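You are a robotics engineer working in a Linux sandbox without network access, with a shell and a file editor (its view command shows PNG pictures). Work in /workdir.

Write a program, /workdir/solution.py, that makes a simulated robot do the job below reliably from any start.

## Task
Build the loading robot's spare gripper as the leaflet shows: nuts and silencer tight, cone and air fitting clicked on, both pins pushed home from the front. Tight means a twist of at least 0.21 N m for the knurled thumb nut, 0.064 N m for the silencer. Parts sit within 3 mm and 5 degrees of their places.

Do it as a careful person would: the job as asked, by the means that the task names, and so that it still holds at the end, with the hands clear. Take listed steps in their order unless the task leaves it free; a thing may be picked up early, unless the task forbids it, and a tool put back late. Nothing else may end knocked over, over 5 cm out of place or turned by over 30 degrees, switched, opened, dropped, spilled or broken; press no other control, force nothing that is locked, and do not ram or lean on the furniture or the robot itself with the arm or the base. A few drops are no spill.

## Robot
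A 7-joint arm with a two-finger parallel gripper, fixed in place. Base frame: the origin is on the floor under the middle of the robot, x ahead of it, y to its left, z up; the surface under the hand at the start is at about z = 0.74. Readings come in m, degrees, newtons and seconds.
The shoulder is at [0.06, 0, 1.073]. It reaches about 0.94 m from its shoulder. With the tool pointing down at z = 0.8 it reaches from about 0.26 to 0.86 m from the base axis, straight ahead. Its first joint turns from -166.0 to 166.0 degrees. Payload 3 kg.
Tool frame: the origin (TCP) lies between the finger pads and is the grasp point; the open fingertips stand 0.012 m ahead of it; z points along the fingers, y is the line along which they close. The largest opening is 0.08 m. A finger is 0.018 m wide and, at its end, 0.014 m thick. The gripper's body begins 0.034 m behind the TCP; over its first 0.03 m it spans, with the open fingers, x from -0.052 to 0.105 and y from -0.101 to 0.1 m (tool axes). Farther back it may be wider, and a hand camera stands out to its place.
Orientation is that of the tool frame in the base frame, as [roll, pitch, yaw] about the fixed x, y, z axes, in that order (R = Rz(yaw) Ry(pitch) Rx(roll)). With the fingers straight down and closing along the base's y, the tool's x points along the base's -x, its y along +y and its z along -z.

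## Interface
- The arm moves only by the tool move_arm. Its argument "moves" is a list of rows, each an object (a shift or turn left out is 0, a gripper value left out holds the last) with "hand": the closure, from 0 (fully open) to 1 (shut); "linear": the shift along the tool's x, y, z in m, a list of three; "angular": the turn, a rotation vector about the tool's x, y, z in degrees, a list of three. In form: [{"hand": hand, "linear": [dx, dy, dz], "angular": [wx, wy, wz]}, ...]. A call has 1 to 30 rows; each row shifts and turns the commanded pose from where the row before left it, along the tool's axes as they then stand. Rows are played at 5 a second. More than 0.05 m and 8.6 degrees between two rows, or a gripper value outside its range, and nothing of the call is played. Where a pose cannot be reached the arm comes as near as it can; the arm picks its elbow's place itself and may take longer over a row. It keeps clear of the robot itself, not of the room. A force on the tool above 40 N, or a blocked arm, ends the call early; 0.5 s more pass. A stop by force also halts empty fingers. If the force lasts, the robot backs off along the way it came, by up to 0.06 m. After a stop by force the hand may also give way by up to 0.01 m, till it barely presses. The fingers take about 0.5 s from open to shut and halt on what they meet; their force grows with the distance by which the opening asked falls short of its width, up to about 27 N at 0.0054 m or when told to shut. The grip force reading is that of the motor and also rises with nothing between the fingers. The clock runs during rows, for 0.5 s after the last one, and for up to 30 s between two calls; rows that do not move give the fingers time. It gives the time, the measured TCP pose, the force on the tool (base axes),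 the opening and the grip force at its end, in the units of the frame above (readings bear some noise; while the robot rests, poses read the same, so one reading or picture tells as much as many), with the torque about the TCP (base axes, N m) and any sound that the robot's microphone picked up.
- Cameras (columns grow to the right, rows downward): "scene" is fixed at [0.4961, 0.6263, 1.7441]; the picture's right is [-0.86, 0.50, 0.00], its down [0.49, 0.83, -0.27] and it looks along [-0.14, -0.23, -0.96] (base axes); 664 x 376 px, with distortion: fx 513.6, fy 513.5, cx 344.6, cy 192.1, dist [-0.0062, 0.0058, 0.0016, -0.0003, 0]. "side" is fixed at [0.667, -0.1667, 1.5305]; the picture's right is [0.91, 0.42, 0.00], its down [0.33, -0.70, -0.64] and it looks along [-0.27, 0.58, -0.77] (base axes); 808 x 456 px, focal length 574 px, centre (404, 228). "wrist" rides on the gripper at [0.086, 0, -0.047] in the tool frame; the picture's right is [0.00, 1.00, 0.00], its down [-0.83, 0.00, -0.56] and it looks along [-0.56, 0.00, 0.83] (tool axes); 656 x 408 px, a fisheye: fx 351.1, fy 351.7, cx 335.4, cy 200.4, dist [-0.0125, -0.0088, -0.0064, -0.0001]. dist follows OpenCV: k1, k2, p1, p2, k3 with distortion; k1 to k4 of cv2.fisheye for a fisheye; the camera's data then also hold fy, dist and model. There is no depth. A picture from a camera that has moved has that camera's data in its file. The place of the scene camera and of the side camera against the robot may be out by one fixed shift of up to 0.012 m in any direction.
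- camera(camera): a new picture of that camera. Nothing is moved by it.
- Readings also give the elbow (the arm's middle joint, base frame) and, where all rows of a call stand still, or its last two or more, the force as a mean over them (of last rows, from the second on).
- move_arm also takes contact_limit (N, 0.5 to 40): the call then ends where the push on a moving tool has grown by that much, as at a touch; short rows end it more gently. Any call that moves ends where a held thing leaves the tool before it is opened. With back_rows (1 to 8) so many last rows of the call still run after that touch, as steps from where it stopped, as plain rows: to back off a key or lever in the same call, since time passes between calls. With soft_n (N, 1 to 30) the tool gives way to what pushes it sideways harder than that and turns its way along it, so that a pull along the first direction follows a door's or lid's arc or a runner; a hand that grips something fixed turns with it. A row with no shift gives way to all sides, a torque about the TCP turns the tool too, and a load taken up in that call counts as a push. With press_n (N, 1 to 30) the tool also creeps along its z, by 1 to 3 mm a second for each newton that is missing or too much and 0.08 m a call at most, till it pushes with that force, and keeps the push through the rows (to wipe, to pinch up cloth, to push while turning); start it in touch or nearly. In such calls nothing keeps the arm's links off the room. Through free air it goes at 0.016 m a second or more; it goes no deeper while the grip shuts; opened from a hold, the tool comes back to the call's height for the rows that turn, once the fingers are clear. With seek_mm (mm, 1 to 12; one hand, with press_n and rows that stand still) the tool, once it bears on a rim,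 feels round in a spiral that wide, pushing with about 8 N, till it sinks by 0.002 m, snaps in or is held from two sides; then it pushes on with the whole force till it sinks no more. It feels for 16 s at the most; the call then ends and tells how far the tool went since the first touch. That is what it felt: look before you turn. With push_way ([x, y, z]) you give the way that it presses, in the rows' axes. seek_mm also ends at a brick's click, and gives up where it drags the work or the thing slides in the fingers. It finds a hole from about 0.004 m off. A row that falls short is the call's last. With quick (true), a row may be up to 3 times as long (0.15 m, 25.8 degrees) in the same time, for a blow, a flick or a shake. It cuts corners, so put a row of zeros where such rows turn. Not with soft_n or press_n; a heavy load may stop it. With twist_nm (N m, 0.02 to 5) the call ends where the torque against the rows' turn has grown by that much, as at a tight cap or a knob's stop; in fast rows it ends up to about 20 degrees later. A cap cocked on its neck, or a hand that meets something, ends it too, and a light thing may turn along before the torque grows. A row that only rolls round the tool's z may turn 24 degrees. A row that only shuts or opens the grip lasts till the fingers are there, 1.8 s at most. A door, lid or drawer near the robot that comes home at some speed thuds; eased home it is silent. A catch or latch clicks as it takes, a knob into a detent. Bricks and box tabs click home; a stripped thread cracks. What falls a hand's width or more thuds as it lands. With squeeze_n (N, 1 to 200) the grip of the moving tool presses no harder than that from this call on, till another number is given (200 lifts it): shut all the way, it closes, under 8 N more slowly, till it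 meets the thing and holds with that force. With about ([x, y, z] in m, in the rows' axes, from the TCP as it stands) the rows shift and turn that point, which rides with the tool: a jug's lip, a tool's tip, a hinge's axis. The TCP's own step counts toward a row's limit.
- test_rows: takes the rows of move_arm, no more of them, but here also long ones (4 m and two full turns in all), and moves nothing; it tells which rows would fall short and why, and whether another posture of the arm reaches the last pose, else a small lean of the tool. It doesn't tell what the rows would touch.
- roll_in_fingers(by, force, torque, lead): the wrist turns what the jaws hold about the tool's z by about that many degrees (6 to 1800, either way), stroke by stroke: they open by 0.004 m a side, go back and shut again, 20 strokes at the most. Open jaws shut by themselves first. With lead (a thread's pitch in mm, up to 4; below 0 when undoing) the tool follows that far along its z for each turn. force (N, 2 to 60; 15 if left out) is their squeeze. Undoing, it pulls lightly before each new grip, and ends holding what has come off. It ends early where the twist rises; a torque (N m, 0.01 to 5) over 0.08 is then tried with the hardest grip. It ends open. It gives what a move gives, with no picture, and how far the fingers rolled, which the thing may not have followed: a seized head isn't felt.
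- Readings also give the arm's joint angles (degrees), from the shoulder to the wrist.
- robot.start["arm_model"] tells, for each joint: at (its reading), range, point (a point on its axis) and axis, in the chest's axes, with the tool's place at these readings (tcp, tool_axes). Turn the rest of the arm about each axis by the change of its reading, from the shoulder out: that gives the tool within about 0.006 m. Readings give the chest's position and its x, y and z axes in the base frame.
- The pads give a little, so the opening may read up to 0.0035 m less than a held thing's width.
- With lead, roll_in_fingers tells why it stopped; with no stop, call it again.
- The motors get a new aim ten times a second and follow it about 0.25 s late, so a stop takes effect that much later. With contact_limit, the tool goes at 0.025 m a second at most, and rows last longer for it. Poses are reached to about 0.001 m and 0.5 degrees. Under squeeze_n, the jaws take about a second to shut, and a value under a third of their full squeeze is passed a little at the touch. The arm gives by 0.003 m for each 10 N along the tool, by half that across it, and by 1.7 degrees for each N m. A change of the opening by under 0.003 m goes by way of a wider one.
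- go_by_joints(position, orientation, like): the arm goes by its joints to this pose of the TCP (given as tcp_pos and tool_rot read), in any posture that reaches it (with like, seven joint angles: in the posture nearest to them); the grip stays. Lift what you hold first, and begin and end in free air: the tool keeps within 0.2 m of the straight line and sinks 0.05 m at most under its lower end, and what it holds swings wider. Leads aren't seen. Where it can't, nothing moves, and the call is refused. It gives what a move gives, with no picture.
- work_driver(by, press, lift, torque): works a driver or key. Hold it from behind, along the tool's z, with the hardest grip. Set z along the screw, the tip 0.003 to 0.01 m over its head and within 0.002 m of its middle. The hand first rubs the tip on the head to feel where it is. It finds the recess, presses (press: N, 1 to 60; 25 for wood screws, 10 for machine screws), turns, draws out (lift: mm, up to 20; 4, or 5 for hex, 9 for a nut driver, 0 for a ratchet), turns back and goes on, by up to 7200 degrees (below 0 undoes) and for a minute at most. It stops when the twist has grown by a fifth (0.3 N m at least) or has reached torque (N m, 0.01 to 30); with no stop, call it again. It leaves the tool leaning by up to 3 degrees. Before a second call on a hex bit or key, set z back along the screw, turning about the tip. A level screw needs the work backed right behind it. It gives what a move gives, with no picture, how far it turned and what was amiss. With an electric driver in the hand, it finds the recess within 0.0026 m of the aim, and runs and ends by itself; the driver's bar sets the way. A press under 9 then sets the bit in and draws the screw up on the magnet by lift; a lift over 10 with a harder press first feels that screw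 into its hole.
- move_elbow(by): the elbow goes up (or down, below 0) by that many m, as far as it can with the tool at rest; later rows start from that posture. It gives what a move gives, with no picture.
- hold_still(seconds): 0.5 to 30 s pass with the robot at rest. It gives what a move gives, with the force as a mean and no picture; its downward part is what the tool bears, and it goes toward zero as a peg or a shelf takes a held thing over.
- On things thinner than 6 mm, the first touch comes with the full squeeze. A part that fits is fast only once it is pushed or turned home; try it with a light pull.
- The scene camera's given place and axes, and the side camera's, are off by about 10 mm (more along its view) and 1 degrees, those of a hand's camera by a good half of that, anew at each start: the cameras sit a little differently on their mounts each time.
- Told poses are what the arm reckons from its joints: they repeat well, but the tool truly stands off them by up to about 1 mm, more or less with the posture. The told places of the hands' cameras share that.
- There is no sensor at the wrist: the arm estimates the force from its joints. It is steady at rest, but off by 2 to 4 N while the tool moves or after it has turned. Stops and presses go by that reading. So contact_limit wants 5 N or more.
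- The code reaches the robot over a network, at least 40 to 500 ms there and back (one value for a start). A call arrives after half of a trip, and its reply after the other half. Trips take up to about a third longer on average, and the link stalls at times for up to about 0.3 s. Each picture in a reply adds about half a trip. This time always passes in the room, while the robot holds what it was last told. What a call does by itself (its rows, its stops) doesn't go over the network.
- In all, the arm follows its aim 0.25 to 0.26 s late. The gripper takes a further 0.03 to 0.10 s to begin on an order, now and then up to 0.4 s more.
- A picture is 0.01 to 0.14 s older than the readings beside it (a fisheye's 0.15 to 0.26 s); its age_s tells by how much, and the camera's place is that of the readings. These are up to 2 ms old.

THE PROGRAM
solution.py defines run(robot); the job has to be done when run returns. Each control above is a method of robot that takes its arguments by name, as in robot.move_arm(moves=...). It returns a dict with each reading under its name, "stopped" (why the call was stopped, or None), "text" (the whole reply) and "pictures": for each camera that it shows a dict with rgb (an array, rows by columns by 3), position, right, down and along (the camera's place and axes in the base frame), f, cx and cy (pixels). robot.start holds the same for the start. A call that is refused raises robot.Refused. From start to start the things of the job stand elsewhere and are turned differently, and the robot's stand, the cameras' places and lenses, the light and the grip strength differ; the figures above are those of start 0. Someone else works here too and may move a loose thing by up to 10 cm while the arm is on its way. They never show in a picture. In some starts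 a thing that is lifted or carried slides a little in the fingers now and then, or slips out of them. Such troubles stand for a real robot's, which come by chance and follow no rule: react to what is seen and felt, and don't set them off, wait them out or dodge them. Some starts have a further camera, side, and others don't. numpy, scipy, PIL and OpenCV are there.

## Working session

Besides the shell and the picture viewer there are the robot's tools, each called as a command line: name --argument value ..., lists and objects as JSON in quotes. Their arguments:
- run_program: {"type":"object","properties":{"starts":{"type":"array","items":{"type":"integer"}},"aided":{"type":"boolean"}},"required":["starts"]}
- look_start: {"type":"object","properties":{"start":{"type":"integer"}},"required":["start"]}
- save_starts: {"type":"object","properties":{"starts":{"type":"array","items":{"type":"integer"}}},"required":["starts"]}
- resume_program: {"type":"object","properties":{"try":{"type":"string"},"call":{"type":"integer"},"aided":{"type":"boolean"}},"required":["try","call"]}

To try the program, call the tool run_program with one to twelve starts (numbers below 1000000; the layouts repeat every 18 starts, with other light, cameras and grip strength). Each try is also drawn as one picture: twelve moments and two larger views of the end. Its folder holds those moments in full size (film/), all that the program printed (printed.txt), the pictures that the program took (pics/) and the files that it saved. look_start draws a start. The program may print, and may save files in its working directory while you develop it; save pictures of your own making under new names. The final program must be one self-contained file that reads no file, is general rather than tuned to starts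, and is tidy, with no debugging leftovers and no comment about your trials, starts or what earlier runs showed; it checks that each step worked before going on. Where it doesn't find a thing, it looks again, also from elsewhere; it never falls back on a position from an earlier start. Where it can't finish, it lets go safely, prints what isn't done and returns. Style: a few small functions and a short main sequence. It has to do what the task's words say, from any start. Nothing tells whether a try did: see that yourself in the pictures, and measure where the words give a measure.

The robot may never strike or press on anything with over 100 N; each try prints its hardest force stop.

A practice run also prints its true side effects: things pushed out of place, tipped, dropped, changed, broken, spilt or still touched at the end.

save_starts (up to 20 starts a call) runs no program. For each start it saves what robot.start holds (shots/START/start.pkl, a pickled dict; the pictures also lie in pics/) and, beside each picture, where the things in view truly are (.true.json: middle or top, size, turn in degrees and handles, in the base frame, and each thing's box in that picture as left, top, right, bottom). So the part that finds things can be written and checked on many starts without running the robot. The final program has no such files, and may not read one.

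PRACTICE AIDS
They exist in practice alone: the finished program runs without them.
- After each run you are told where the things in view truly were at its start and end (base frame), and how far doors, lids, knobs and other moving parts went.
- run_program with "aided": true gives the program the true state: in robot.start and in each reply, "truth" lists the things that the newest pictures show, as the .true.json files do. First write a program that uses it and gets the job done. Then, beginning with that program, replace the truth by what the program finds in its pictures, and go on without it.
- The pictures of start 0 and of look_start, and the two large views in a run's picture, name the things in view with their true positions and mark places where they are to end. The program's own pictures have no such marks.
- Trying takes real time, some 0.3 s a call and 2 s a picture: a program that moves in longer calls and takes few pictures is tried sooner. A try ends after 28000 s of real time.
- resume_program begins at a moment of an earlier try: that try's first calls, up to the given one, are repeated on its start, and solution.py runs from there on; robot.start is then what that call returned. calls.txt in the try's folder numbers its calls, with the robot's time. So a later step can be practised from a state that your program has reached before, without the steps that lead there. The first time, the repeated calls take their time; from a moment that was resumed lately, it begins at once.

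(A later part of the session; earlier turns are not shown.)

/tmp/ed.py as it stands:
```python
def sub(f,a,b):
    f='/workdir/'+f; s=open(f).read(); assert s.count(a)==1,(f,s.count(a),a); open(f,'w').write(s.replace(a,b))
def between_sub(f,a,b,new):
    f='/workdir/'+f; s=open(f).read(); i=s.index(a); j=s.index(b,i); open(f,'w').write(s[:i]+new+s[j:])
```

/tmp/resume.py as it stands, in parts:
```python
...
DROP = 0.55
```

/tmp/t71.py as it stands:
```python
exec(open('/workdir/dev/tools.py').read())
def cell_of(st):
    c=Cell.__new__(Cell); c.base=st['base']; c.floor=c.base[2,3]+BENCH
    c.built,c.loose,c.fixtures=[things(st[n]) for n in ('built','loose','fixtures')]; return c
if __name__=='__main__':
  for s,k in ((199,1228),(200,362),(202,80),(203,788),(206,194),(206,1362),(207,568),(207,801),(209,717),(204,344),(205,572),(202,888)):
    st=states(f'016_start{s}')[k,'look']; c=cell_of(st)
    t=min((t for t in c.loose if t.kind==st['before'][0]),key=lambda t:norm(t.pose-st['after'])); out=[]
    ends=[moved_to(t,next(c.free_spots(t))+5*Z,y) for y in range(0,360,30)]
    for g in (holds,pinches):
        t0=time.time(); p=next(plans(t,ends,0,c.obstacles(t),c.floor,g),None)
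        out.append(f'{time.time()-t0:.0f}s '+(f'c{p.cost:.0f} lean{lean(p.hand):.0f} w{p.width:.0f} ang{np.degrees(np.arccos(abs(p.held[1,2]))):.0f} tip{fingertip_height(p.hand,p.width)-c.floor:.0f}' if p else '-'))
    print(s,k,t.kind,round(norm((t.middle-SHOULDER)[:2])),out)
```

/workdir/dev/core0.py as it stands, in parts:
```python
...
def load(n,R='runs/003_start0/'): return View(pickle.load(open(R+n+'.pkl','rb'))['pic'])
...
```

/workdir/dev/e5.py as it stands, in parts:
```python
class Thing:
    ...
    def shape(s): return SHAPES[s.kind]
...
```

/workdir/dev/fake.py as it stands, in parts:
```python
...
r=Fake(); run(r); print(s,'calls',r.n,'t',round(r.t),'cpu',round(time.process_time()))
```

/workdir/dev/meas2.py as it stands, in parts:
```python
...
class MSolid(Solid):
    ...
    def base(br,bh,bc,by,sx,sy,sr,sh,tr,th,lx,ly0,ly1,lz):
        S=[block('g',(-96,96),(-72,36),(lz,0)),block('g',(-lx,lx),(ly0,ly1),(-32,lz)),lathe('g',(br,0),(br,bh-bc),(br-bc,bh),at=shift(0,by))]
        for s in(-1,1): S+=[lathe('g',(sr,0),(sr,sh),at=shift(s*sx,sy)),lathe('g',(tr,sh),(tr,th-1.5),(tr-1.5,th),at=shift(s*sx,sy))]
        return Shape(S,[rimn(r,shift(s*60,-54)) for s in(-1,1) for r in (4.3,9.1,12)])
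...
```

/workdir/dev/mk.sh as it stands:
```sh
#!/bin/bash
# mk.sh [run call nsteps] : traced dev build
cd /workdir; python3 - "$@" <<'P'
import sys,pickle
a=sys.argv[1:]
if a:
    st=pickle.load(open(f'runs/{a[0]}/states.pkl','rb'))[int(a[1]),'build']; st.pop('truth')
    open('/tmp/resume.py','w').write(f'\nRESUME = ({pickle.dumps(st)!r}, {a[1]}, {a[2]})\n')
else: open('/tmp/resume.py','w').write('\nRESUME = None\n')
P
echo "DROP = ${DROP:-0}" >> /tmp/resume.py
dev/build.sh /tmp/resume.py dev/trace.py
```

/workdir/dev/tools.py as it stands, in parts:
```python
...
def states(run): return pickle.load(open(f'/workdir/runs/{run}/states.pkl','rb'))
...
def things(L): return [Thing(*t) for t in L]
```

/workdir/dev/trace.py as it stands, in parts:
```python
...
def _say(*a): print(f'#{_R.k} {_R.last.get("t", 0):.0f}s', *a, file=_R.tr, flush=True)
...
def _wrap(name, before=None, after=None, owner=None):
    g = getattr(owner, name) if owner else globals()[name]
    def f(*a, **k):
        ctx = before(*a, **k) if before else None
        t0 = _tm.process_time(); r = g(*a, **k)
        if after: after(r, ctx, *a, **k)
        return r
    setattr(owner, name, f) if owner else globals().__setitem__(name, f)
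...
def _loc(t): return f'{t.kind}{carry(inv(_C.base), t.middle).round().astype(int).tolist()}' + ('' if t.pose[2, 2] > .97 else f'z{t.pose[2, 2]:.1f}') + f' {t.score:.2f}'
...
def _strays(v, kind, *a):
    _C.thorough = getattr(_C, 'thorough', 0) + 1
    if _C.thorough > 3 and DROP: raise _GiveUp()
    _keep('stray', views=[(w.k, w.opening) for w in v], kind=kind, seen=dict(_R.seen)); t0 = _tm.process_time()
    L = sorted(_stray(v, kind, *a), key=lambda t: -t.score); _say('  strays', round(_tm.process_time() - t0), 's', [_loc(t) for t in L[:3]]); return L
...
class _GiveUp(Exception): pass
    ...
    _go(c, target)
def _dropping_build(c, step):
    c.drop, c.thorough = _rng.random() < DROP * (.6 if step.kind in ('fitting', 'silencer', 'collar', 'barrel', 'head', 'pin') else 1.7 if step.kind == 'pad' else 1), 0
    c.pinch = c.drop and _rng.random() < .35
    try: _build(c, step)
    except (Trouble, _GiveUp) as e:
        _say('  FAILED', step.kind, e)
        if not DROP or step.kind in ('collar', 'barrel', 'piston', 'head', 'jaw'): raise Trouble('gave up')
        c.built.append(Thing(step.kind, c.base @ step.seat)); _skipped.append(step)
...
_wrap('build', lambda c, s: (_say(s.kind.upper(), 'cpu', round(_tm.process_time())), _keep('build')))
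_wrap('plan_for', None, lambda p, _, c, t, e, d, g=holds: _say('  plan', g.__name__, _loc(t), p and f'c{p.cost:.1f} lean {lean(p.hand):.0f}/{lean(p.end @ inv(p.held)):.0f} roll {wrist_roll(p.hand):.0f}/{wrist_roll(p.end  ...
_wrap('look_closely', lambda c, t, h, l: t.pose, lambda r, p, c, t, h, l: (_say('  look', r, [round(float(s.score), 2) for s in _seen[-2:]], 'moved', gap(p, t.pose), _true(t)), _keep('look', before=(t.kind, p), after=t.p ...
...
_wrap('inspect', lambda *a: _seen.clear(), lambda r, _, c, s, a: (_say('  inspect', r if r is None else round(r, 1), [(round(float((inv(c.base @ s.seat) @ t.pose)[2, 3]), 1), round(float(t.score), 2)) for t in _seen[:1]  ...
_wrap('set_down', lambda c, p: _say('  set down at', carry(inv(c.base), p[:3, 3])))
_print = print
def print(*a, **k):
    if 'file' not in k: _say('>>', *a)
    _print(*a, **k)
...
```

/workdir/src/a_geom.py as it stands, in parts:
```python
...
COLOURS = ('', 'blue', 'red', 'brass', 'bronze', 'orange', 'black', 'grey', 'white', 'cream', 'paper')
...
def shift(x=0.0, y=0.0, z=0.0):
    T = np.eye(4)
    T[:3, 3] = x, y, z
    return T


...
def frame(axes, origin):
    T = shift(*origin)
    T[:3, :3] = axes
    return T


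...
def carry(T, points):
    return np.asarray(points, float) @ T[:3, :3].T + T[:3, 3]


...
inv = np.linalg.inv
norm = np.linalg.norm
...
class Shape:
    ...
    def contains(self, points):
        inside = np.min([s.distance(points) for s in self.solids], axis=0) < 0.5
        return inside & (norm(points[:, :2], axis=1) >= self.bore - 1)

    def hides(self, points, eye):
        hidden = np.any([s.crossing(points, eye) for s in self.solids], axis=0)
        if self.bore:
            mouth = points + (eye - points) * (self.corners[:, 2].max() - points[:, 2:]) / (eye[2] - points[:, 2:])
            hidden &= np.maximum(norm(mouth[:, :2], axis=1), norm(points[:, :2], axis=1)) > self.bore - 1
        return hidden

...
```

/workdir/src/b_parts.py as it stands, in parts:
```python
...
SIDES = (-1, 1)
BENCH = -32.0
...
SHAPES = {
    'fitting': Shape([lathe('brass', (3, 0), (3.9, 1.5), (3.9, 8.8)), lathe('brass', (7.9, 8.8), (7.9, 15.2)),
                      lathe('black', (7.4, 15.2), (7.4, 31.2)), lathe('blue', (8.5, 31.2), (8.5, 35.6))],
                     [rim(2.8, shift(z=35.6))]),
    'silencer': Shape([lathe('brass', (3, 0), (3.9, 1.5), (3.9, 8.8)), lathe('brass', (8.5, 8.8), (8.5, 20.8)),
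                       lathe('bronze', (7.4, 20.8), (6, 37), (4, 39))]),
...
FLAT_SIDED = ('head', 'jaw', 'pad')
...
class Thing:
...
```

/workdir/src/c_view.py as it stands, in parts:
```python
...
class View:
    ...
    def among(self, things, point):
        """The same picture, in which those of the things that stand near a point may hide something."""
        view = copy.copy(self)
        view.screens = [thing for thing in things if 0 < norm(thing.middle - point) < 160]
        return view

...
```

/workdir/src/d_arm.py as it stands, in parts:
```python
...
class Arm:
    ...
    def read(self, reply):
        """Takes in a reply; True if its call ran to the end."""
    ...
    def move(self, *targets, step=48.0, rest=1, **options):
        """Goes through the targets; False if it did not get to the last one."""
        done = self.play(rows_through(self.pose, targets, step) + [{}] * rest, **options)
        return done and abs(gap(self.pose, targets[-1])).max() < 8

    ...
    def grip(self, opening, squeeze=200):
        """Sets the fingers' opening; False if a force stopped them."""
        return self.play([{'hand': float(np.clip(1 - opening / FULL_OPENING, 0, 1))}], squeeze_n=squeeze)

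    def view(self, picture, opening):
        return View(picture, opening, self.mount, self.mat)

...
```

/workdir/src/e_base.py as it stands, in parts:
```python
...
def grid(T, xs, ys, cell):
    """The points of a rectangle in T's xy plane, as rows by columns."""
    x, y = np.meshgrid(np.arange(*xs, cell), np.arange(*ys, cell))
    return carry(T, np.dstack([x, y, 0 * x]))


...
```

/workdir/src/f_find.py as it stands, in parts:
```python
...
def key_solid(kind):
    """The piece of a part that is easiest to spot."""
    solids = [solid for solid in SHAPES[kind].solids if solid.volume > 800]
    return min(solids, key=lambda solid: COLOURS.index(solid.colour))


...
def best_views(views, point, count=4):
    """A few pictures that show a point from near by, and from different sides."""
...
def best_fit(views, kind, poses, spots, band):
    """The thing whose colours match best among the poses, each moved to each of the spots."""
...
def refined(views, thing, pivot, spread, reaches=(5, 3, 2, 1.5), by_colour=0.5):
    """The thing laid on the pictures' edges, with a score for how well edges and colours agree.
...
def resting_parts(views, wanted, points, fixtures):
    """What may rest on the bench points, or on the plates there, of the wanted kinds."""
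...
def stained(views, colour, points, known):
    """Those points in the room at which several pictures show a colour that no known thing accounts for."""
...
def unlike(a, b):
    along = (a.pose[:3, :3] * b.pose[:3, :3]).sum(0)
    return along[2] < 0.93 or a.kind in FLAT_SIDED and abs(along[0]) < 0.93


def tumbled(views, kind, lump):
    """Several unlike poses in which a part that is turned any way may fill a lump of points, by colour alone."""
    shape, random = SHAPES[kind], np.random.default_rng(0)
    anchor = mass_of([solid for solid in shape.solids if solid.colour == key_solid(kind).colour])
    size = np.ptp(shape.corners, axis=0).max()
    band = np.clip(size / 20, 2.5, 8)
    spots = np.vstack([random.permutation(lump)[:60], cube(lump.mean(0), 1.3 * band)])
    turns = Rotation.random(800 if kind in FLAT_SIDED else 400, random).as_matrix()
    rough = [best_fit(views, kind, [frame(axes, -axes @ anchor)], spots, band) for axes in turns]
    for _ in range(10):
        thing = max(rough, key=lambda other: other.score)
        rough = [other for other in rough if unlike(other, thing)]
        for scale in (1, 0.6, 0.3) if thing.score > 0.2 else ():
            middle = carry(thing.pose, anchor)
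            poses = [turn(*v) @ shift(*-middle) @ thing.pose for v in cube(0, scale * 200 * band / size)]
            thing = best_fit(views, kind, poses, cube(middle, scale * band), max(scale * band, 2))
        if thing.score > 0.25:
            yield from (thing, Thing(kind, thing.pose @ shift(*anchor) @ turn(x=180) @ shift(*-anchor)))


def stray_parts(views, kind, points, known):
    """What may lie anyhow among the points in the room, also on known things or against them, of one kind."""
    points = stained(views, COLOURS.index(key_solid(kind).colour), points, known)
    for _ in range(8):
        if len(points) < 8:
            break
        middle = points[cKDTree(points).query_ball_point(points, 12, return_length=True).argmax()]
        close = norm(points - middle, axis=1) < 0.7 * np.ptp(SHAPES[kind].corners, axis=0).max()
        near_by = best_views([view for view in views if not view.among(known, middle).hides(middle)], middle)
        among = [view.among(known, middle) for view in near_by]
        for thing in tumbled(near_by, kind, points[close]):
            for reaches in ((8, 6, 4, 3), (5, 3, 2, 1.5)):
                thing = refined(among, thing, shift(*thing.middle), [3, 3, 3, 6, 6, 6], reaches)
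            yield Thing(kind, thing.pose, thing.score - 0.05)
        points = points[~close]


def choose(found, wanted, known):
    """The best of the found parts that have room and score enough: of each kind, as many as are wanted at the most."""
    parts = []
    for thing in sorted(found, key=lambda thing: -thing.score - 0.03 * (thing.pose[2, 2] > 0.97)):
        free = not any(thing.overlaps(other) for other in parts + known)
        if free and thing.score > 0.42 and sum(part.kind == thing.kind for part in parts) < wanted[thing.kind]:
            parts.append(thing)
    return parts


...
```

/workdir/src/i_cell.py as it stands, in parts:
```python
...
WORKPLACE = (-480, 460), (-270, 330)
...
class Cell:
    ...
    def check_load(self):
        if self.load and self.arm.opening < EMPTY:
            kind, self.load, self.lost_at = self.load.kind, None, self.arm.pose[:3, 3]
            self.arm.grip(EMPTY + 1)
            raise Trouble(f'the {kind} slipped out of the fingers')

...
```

```bash
cd /workdir; cat >> /tmp/t86.py <<'P'
        for t in sorted(S,key=lambda t:-t.score)[:3]: print('      ',carry(inv(c.base),t.middle).round().tolist(),(inv(c.base)@t.pose)[:3,2].round(2),round(float(t.score),2),[(o.kind,round(float(o.shape.contains(carry(inv(o.pose)@t.pose,t.shape.core)).mean()),2)) for o in c.built+c.loose if norm(o.middle-t.middle)<110])
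        G=grid(c.base@shift(z=BENCH),*WORKPLACE,3.0); S=sorted(resting_parts(V,{kind:1},G,c.built[:1]+c.fixtures),key=lambda t:-t.score)
        for t in S[:3]: print('   rest',carry(inv(c.base),t.middle).round().tolist(),(inv(c.base)@t.pose)[:3,2].round(2),round(float(t.score),2),[(o.kind,round(float(o.shape.contains(carry(inv(o.pose)@t.pose,t.shape.core)).mean()),2)) for o in c.built+c.loose if norm(o.middle-t.middle)<110])
P
export OMP_NUM_THREADS=1 F=1; (python3 /tmp/t86.py 018_start226:388 018_start228:298 > /tmp/o1.txt 2>&1 &); python3 /tmp/t86.py 018_start212:319 | cut -c1-200; sleep 45; cut -c1-200 /tmp/o1.txt
```

```text
018_start212:319 piston truth [([-38.0, 23.0, 56.0], 0)] lumps [([136, 145, 12], 102), ([34, 131, 8], 81), ([-18, 33, 12], 73), ([-39, 23, 99], 62), ([153, 261, -16], 34), ([-242, 58, -2], 15), ([90, 
    [] 55 s
       [59.0, 45.0, -26.0] [ 1.   -0.   -0.01] 0.53 [('base', 0.45), ('silencer', 0.0), ('collar', 0.0), ('barrel', 0.0), ('pad', 0.0)]
       [58.0, 44.0, -22.0] [ 1.    0.03 -0.06] 0.4 [('base', 0.43), ('silencer', 0.0), ('collar', 0.0), ('barrel', 0.0), ('pad', 0.0)]
       [-38.0, 24.0, 68.0] [-0. -0. -1.] 0.4 [('base', 0.0), ('fitting', 0.0), ('collar', 0.0), ('barrel', 0.0), ('jaw', 0.0)]
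   rest [-69.0, 97.0, 24.0] [ 0. -0. -1.] 0.22 [('bush', 0.0), ('jaw', 0.2)]
   rest [219.0, -38.0, 24.0] [ 0.  0. -1.] 0.2 [('pin', 0.0), ('jaw', 0.18)]
   rest [-140.0, -237.0, -19.0] [-0.99 -0.03 -0.13] 0.2 []
018_start226:388 collar truth [([-78.0, 5.0, 5.0], 0)] lumps [([-99, 5, 1], 62), ([-60, -9, 5], 26), ([101, -54, -16], 13), ([101, 19, -20], 11)]
    [] 18 s
       [-85.0, 5.0, -9.0] [-0.83 -0.06 -0.55] 0.52 [('base', 0.78), ('fitting', 0.0), ('barrel', 0.0), ('pad', 0.0)]
       [-85.0, 5.0, -9.0] [0.83 0.06 0.55] 0.52 [('base', 0.77), ('fitting', 0.0), ('barrel', 0.0), ('pad', 0.0)]
       [-92.0, 5.0, -15.0] [ 0.97 -0.01  0.23] 0.47 [('base', 0.73), ('fitting', 0.0), ('barrel', 0.0)]
   rest [-78.0, 5.0, 4.0] [ 0. -0.  1.] 0.69 [('base', 0.1), ('fitting', 0.0), ('barrel', 0.0), ('pad', 0.0)]
   rest [153.0, 140.0, -7.0] [ 0.82 -0.57 -0.  ] 0.4 [('pad', 0.63), ('jaw', 0.0)]
   rest [-33.0, 93.0, -7.0] [ 0.49  0.87 -0.  ] 0.25 [('barrel', 0.0), ('pad', 0.65)]
018_start228:298 piston truth [([21.0, -6.0, 104.0], 26)] lumps [([73, 100, -20], 159), ([101, -152, 15], 130), ([223, -23, 12], 108), ([6, -5, 75], 82), ([-323, 30, -2], 14), ([-281, 128, -2], 8), ([
    [] 53 s
       [80.0, -0.0, 30.0] [ 0.01 -0.05  1.  ] 0.36 [('base', 0.98), ('silencer', 0.0), ('collar', 0.0), ('barrel', 0.0), ('jaw', 0.0)]
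       [28.0, -9.0, 118.0] [ 0.42 -0.14  0.89] 0.33 [('base', 0.0), ('barrel', 0.03)]
       [18.0, -6.0, 98.0] [-0.41  0.16 -0.9 ] 0.29 [('base', 0.0), ('silencer', 0.0), ('collar', 0.0), ('barrel', 0.0)]
   rest [109.0, 37.0, -19.0] [ 0.02 -0.99 -0.13] 0.22 [('silencer', 0.0), ('jaw', 0.26)]
   rest [252.0, 155.0, 24.0] [ 0. -0. -1.] 0.21 [('jaw', 0.2)]
   rest [248.0, 173.0, 24.0] [-0.  0.  1.] 0.21 [('jaw', 0.34)]
```

```bash
cd /workdir; python3 - <<'P'
exec(open('/tmp/ed.py').read())
sub('src/f_find.py','''def tumbled(views, kind, lump):
    """Several unlike poses in which a part that is turned any way may fill a lump of points, by colour alone."""
''','''def tumbled(views, kind, lump, known):
    """Several unlike poses in which a part, turned any way, may fill a lump of points between known things."""
''')
sub('src/f_find.py','''    turns = Rotation.random(800 if kind in FLAT_SIDED else 400, random).as_matrix()
    rough = [best_fit(views, kind, [frame(axes, -axes @ anchor)], spots, band) for axes in turns]
    for _ in range(10):
        thing = max(rough, key=lambda other: other.score)
        rough = [other for other in rough if unlike(other, thing)]
''','''    turns = [np.eye(3), *Rotation.random(800 if kind in FLAT_SIDED else 400, random).as_matrix()]
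    rough = [best_fit(views, kind, [frame(axes, -axes @ anchor)], spots, band) for axes in turns]
    picked = []
    for thing in sorted(rough, key=lambda other: -other.score)[:150]:
        if len(picked) < 10 and all(unlike(other, thing) for other in picked) and not any(map(thing.overlaps, known)):
            picked.append(thing)
    for thing in picked:
''')
sub('src/f_find.py','tumbled(near_by, kind, points[close]):','tumbled(near_by, kind, points[close], among[0].screens if among else []):')
P
export OMP_NUM_THREADS=1 F=1; sed -i 's/^        G=grid/        if os.environ.get("F")=="1": continue\n        G=grid/' /tmp/t86.py; (python3 /tmp/t86.py 018_start228:298 018_start220:472 018_start213:778 > /tmp/o1.txt 2>&1 &); python3 /tmp/t86.py 018_start212:319 018_start222:889 018_start220:514| grep -v lumps | cut -c1-150; sleep 15; grep -v lumps /tmp/o1.txt | cut -c1-150; for d in runs/01[68]_start*; do grep -H strays $d/trace.txt | head -2 | cut -c1-110; done | wc -l
```

```text
    [] 49 s
       [59.0, 45.0, -26.0] [ 1.   -0.   -0.01] 0.53 [('base', 0.45), ('silencer', 0.0), ('collar', 0.0), ('barrel', 0.0), ('pad', 0.0)]
       [54.0, 45.0, -24.0] [-1.    0.   -0.04] 0.41 [('base', 0.35), ('silencer', 0.0), ('collar', 0.0), ('barrel', 0.0), ('pad', 0.0)]
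       [58.0, 44.0, -22.0] [ 1.    0.03 -0.06] 0.4 [('base', 0.43), ('silencer', 0.0), ('collar', 0.0), ('barrel', 0.0), ('pad', 0.0)]
    [([-22.0, 12.0, 122.0], -1.0, 0.74)] 37 s
       [-22.0, 12.0, 122.0] [ 0. -0. -1.] 0.74 [('base', 0.0), ('barrel', 0.0), ('piston', 0.0), ('spring', 0.0), ('head', 0.0), ('nut', 0.0), ('nut',
       [-22.0, 12.0, 122.0] [ 0. -0. -1.] 0.73 [('base', 0.0), ('barrel', 0.0), ('piston', 0.0), ('spring', 0.0), ('head', 0.0), ('nut', 0.0), ('nut',
       [-22.0, 12.0, 122.0] [ 0. -0. -1.] 0.73 [('base', 0.0), ('barrel', 0.0), ('piston', 0.0), ('spring', 0.0), ('head', 0.0), ('nut', 0.0), ('nut',
    [([-28.0, -34.0, 56.0], 1.0, 0.61)] 42 s
       [-28.0, -34.0, 56.0] [0. 0. 1.] 0.61 [('base', 0.0), ('fitting', 0.0), ('silencer', 0.0), ('collar', 0.0), ('barrel', 0.0)]
       [-28.0, -34.0, 56.0] [-0.  0.  1.] 0.61 [('base', 0.0), ('fitting', 0.0), ('silencer', 0.0), ('collar', 0.0), ('barrel', 0.0)]
       [-28.0, -34.0, 56.0] [-0.  0.  1.] 0.6 [('base', 0.0), ('fitting', 0.0), ('silencer', 0.0), ('collar', 0.0), ('barrel', 0.0)]
    [] 50 s
       [28.0, -9.0, 118.0] [ 0.42 -0.14  0.89] 0.33 [('base', 0.0), ('barrel', 0.03)]
       [18.0, -6.0, 98.0] [-0.41  0.16 -0.9 ] 0.29 [('base', 0.0), ('silencer', 0.0), ('collar', 0.0), ('barrel', 0.0)]
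       [101.0, -5.0, -2.0] [ 0.02 -1.    0.02] 0.28 [('base', 0.0), ('silencer', 0.0), ('collar', 0.0), ('barrel', 0.0), ('jaw', 0.0)]
    [([-28.0, -34.0, 56.0], 1.0, 0.67)] 44 s
       [-28.0, -34.0, 56.0] [-0. -0.  1.] 0.67 [('base', 0.0), ('fitting', 0.0), ('silencer', 0.0), ('collar', 0.0), ('barrel', 0.0)]
       [-28.0, -34.0, 56.0] [-0. -0.  1.] 0.66 [('base', 0.0), ('fitting', 0.0), ('silencer', 0.0), ('collar', 0.0), ('barrel', 0.0)]
       [-28.0, -34.0, 68.0] [ 0. -0. -1.] 0.49 [('base', 0.0), ('fitting', 0.0), ('silencer', 0.0), ('collar', 0.0), ('barrel', 0.0)]
    [([-128.0, -49.0, -3.0], -0.45, 0.64)] 47 s
       [-128.0, -49.0, -3.0] [-0.83 -0.32 -0.45] 0.64 [('fitting', 0.0), ('bush', 0.0)]
       [-6.0, 45.0, -27.0] [ 1.   -0.   -0.02] 0.45 [('base', 0.43), ('collar', 0.0), ('barrel', 0.0), ('jaw', 0.0)]
       [-109.0, -29.0, -27.0] [-0.42  0.1  -0.9 ] 0.41 [('fitting', 0.0)]
38
```

```bash
cd /workdir; python3 - <<'P'
exec(open('/tmp/ed.py').read())
between_sub('src/f_find.py','def stray_parts(','def choose(','''def freely_refined(views, thing):
    for reaches in ((8, 6, 4, 3), (5, 3, 2, 1.5)):
        thing = refined(views, thing, shift(*thing.middle), [3, 3, 3, 6, 6, 6], reaches)
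    return Thing(thing.kind, thing.pose, thing.score - 0.05)


def stray_parts(views, kind, points, known):
    """What may lie anyhow among the points in the room, also on known things or against them, of one kind."""
    shape = SHAPES[kind]
    points, size = stained(views, COLOURS.index(key_solid(kind).colour), points, known), np.ptp(shape.corners, axis=0)
    slips = [shift(z=s * size[2] / 9) @ flip for s in SIDES for flip in (np.eye(4), shape.flip)] + [shape.flip]
    for _ in range(8):
        if len(points) < 8:
            break
        middle = points[cKDTree(points).query_ball_point(points, 12, return_length=True).argmax()]
        close = norm(points - middle, axis=1) < 0.7 * size.max()
        near_by = best_views([view for view in views if not view.among(known, middle).hides(middle)], middle)
        among = [view.among(known, middle) for view in near_by]
        fits = [freely_refined(among, thing) for thing in tumbled(near_by, kind, points[close], known)]
        fits = sorted((thing for thing in fits if not any(map(thing.overlaps, known))), key=lambda thing: -thing.score)
        yield from fits + [freely_refined(among, Thing(kind, thing.pose @ slip)) for thing in fits[:2] for slip in slips]
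        points = points[~close]


''')
P
export OMP_NUM_THREADS=1 F=1; (python3 /tmp/t86.py 018_start228:298 018_start220:472  > /tmp/o1.txt 2>&1 &); python3 /tmp/t86.py 018_start212:319 018_start222:889 | grep -v lumps | cut -c1-150; sleep 25; grep -v lumps /tmp/o1.txt | cut -c1-150; python3 - <<'P'
import glob,pickle
L=[]
for d in sorted(glob.glob('/workdir/runs/01[68]_start*')):
    try: S=pickle.load(open(d+'/states.pkl','rb'))
    except: continue
    seen=set()
    for k,st in S.items():
        if k[1]=='stray' and (st['kind'],len(st['built'])) not in seen: seen.add((st['kind'],len(st['built']))); L.append(f"{d.split('/')[-1]}:{k[0]}")
print(' '.join(L))
P
```

```text
    [([-38.0, 24.0, 56.0], 1.0, 0.48)] 53 s
       [-38.0, 24.0, 56.0] [0. 0. 1.] 0.48 [('base', 0.0), ('fitting', 0.0), ('collar', 0.0), ('barrel', 0.0), ('jaw', 0.0)]
       [-38.0, 24.0, 56.0] [0. 0. 1.] 0.46 [('base', 0.0), ('fitting', 0.0), ('collar', 0.0), ('barrel', 0.0), ('jaw', 0.0)]
       [-37.0, 24.0, 59.0] [ 0. -0.  1.] 0.42 [('base', 0.0), ('fitting', 0.0), ('collar', 0.0), ('barrel', 0.0), ('jaw', 0.0)]
    [([-22.0, 12.0, 122.0], -1.0, 0.74)] 41 s
       [-22.0, 12.0, 122.0] [ 0. -0. -1.] 0.74 [('base', 0.0), ('barrel', 0.0), ('piston', 0.0), ('spring', 0.0), ('head', 0.0), ('nut', 0.0), ('nut',
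       [-22.0, 12.0, 122.0] [ 0. -0. -1.] 0.74 [('base', 0.0), ('barrel', 0.0), ('piston', 0.0), ('spring', 0.0), ('head', 0.0), ('nut', 0.0), ('nut',
       [-22.0, 12.0, 122.0] [ 0. -0. -1.] 0.73 [('base', 0.0), ('barrel', 0.0), ('piston', 0.0), ('spring', 0.0), ('head', 0.0), ('nut', 0.0), ('nut',
    [([21.0, -6.0, 104.0], 0.9, 0.67)] 53 s
       [21.0, -6.0, 104.0] [ 0.42 -0.14  0.9 ] 0.67 [('base', 0.0), ('collar', 0.0), ('barrel', 0.0)]
       [21.0, -6.0, 104.0] [ 0.42 -0.14  0.9 ] 0.65 [('base', 0.0), ('collar', 0.0), ('barrel', 0.0)]
       [21.0, -6.0, 104.0] [ 0.42 -0.14  0.9 ] 0.64 [('base', 0.0), ('collar', 0.0), ('barrel', 0.0)]
    [([-28.0, -34.0, 56.0], 1.0, 0.67)] 48 s
       [-28.0, -34.0, 56.0] [-0. -0.  1.] 0.67 [('base', 0.0), ('fitting', 0.0), ('silencer', 0.0), ('collar', 0.0), ('barrel', 0.0)]
       [-28.0, -34.0, 56.0] [-0. -0.  1.] 0.67 [('base', 0.0), ('fitting', 0.0), ('silencer', 0.0), ('collar', 0.0), ('barrel', 0.0)]
       [-28.0, -34.0, 56.0] [-0. -0.  1.] 0.66 [('base', 0.0), ('fitting', 0.0), ('silencer', 0.0), ('collar', 0.0), ('barrel', 0.0)]
016_start199:836 016_start199:902 016_start199:1062 016_start199:1226 016_start200:87 016_start200:360 016_start202:698 016_start202:752 016_start205:772 016_start205:1237 016_start205:1397 016_start206:100 016_start206:446 016_start206:618 016_start206:823 016_start206:1090 016_start206:1171 016_start207:656 016_start207:736 016_start208:608 016_start208:922 016_start208:976 016_start209:244 016_start209:873 016_start211:454 018_start212:319 018_start213:778 018_start216:916 018_start216:1026 018_start216:1228 018_start219:1010 018_start219:1067 018_start220:472 018_start222:425 018_start222:889 018_start223:236 018_start223:582 018_start223:1092 018_start225:392 018_start226:388 018_start228:298
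```

```bash
cd /workdir; python3 - <<'P'
exec(open('/tmp/ed.py').read())
sub('dev/trace.py',"c.pinch = c.drop and _rng.random() < .35","c.pinch, c.early, c.k0 = c.drop and _rng.random() < .1, _rng.random() < .25, _R.k")
sub('dev/trace.py',"if _C.thorough > 3 and DROP: raise _GiveUp()","if _C.thorough > 4 and DROP: raise _GiveUp()")
sub('dev/trace.py',"def _dropping_build(c, step):","""_bring = bring
def bring(c, pose):
    if _R.k - c.k0 > 520 and DROP: raise _GiveUp()
    if c.drop and c.early:
        c.drop = False; arm = c.arm; arm.move(shift(z=_rng.uniform(8, 22)) @ arm.pose, step=10, rest=0); arm.grip(c.load.width + 7); arm.move(shift(z=15) @ arm.pose, rest=3); arm.move(shift(z=100) @ arm.pose); arm.grip(0); _say('  DROP early'); c.check_load()
    _bring(c, pose)
def _dropping_build(c, step):""")
sub('dev/trace.py',"_wrap('set_down',","_wrap('detour', None, lambda r, _, c, t, s, m: _say('  detour', m, _loc(r[0]), 'end z', round(r[1].end[2, 2], 1)))\n_wrap('set_down',")
sub('dev/trace.py',"_wrap('plan_for', None, lambda p, _, c, t, e, d, g=holds: _say(","_wrap('plan_for', None, lambda p, _, c, t, e, d, g=holds: (p or d) and _say(")
P
export OMP_NUM_THREADS=1; python3 /tmp/t14.py 3 > /dev/null; (for s in 0 2 4 6 8 10 12 14 16; do python3 dev/fake.py $s; done > /tmp/o1.txt 2>&1 &); for s in 1 3 5 7 9 11 13 15 17; do python3 dev/fake.py $s; done 2>&1 | cut -c1-120; sleep 30; cut -c1-120 /tmp/o1.txt
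```

```text
The gripper is built.
1 calls 481 t 913 cpu 22
  plan silencer holds c25.6 lean 49/43 at [-3. -9. 23.]
  plan pin holds c17.1 lean 1/43 at [-4. -7. 71.]
The gripper is built.
3 calls 491 t 937 cpu 23
  plan pin holds c17.4 lean 17/35 at [-4. -8. 71.]
  plan pin holds c17.6 lean 16/45 at [-4. -8. 71.]
  plan pad holds c17.5 lean 25/25 at [ 0.  0. 27.]
The gripper is built.
5 calls 496 t 937 cpu 27
  plan fitting holds c28.0 lean 29/60 at [ 6.  7. 27.]
  plan pin holds c17.1 lean 1/32 at [-4. -7. 71.]
The gripper is built.
7 calls 488 t 935 cpu 33
  plan fitting holds c10.5 lean 1/1 at [ 4.  5. 20.]
  plan fitting holds c17.5 lean 4/7 at [ 6.  7. 12.]
  set down fitting [ 368. -156.  -23.] [0.4 0.9 0. ] lean 4.0 cpu 13
  plan fitting holds c20.9 lean 43/45 at [ 7.  7. 27.]
  plan pin holds c17.1 lean 10/33 at [-4. -7. 71.]
  plan pin holds c17.9 lean 10/44 at [-4. -7. 71.]
The gripper is built.
9 calls 501 t 946 cpu 35
  plan pin holds c18.2 lean 1/43 at [-4. -8. 71.]
The gripper is built.
11 calls 492 t 931 cpu 20
  plan silencer holds c4.6 lean 4/4 at [-2. -7. 23.]
  plan silencer holds c5.5 lean 1/2 at [-2. -7. 23.]
  set down silencer [359. -85. -19.] [ 0.8 -0.5 -0.2] lean 1.0 cpu 8
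  plan silencer holds c23.9 lean 49/43 at [-2. -9. 23.]
  plan pin holds c17.8 lean 12/33 at [-4. -7. 71.]
  plan pin holds c18.0 lean 1/43 at [-4. -8. 71.]
The gripper is built.
13 calls 505 t 967 cpu 29
  plan silencer holds c33.3 lean 33/58 at [-3. -9. 23.]
The gripper is built.
15 calls 493 t 935 cpu 21
  plan pin holds c17.1 lean 9/44 at [-4. -7. 71.]
The gripper is built.
17 calls 487 t 917 cpu 23
  plan jaw holds c12.1 lean 2/2 at [-10.  -0.  60.]
  plan jaw holds c12.1 lean 2/2 at [-10.  -0.  60.]
  set down jaw [349. -91. -24.] [ 0.3  1.  -0. ] lean 2.0 cpu 16
  plan jaw holds c24.0 lean 32/60 at [-13.   0.  60.]
  plan pin holds c17.5 lean 9/33 at [-4. -7. 71.]
  plan pin holds c17.1 lean 12/44 at [-4. -7. 71.]
The gripper is built.
0 calls 501 t 944 cpu 34
  plan pin holds c17.1 lean 1/32 at [-4. -7. 71.]
  plan pin holds c19.5 lean 25/25 at [-5. -9. 71.]
The gripper is built.
2 calls 489 t 930 cpu 28
  plan pin holds c18.6 lean 10/33 at [-4. -8. 66.]
  plan pin holds c17.6 lean 11/44 at [-4. -7. 71.]
The gripper is built.
4 calls 488 t 938 cpu 28
  plan fitting holds c20.1 lean 1/1 at [4. 5. 8.]
  plan fitting holds c31.8 lean 14/15 at [6. 7. 5.]
  set down fitting [335. -21. -23.] [ 0.6 -0.8  0. ] lean 14.0 cpu 13
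  plan fitting holds c19.6 lean 28/60 at [ 7.  7. 27.]
The gripper is built.
6 calls 503 t 948 cpu 39
  plan pin holds c18.6 lean 2/32 at [-4. -8. 71.]
  plan pin holds c18.4 lean 0/43 at [-4. -8. 71.]
The gripper is built.
8 calls 432 t 849 cpu 32
  plan pin holds c17.7 lean 1/43 at [-4. -7. 71.]
The gripper is built.
10 calls 488 t 927 cpu 27
  plan jaw holds c30.6 lean 34/60 at [-0. -7. 73.]
The gripper is built.
12 calls 491 t 946 cpu 22
  plan pin holds c17.5 lean 11/33 at [-4. -7. 71.]
  plan pin holds c19.7 lean 1/1 at [-3. -6. 20.]
  plan pin holds c19.7 lean 1/2 at [-3. -6. 20.]
  set down pin [ 324. -181.  -24.] [ 1.   0.3 -0. ] lean 1.0 cpu 38
The gripper is built.
14 calls 521 t 972 cpu 45
```

```bash
cd /workdir; cp -r src bak/src_019; DROP=0.45 dev/mk.sh; wc -l solution.py; export OMP_NUM_THREADS=1 F=1; (python3 /tmp/t86.py 016_start199:836 016_start199:1226 016_start200:87 016_start200:360 016_start202:698 016_start205:772 016_start205:1237 016_start206:100 016_start206:446 016_start206:618 016_start206:823 016_start206:1090 016_start207:656 016_start207:736 016_start208:608 016_start208:922 016_start209:244 016_start209:873 016_start211:454 018_start216:916 018_start216:1026 018_start216:1228 018_start222:425 018_start223:236 018_start223:582 018_start223:1092 > /tmp/o86.txt 2>&1 &)
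```

```text
1966 solution.py
```

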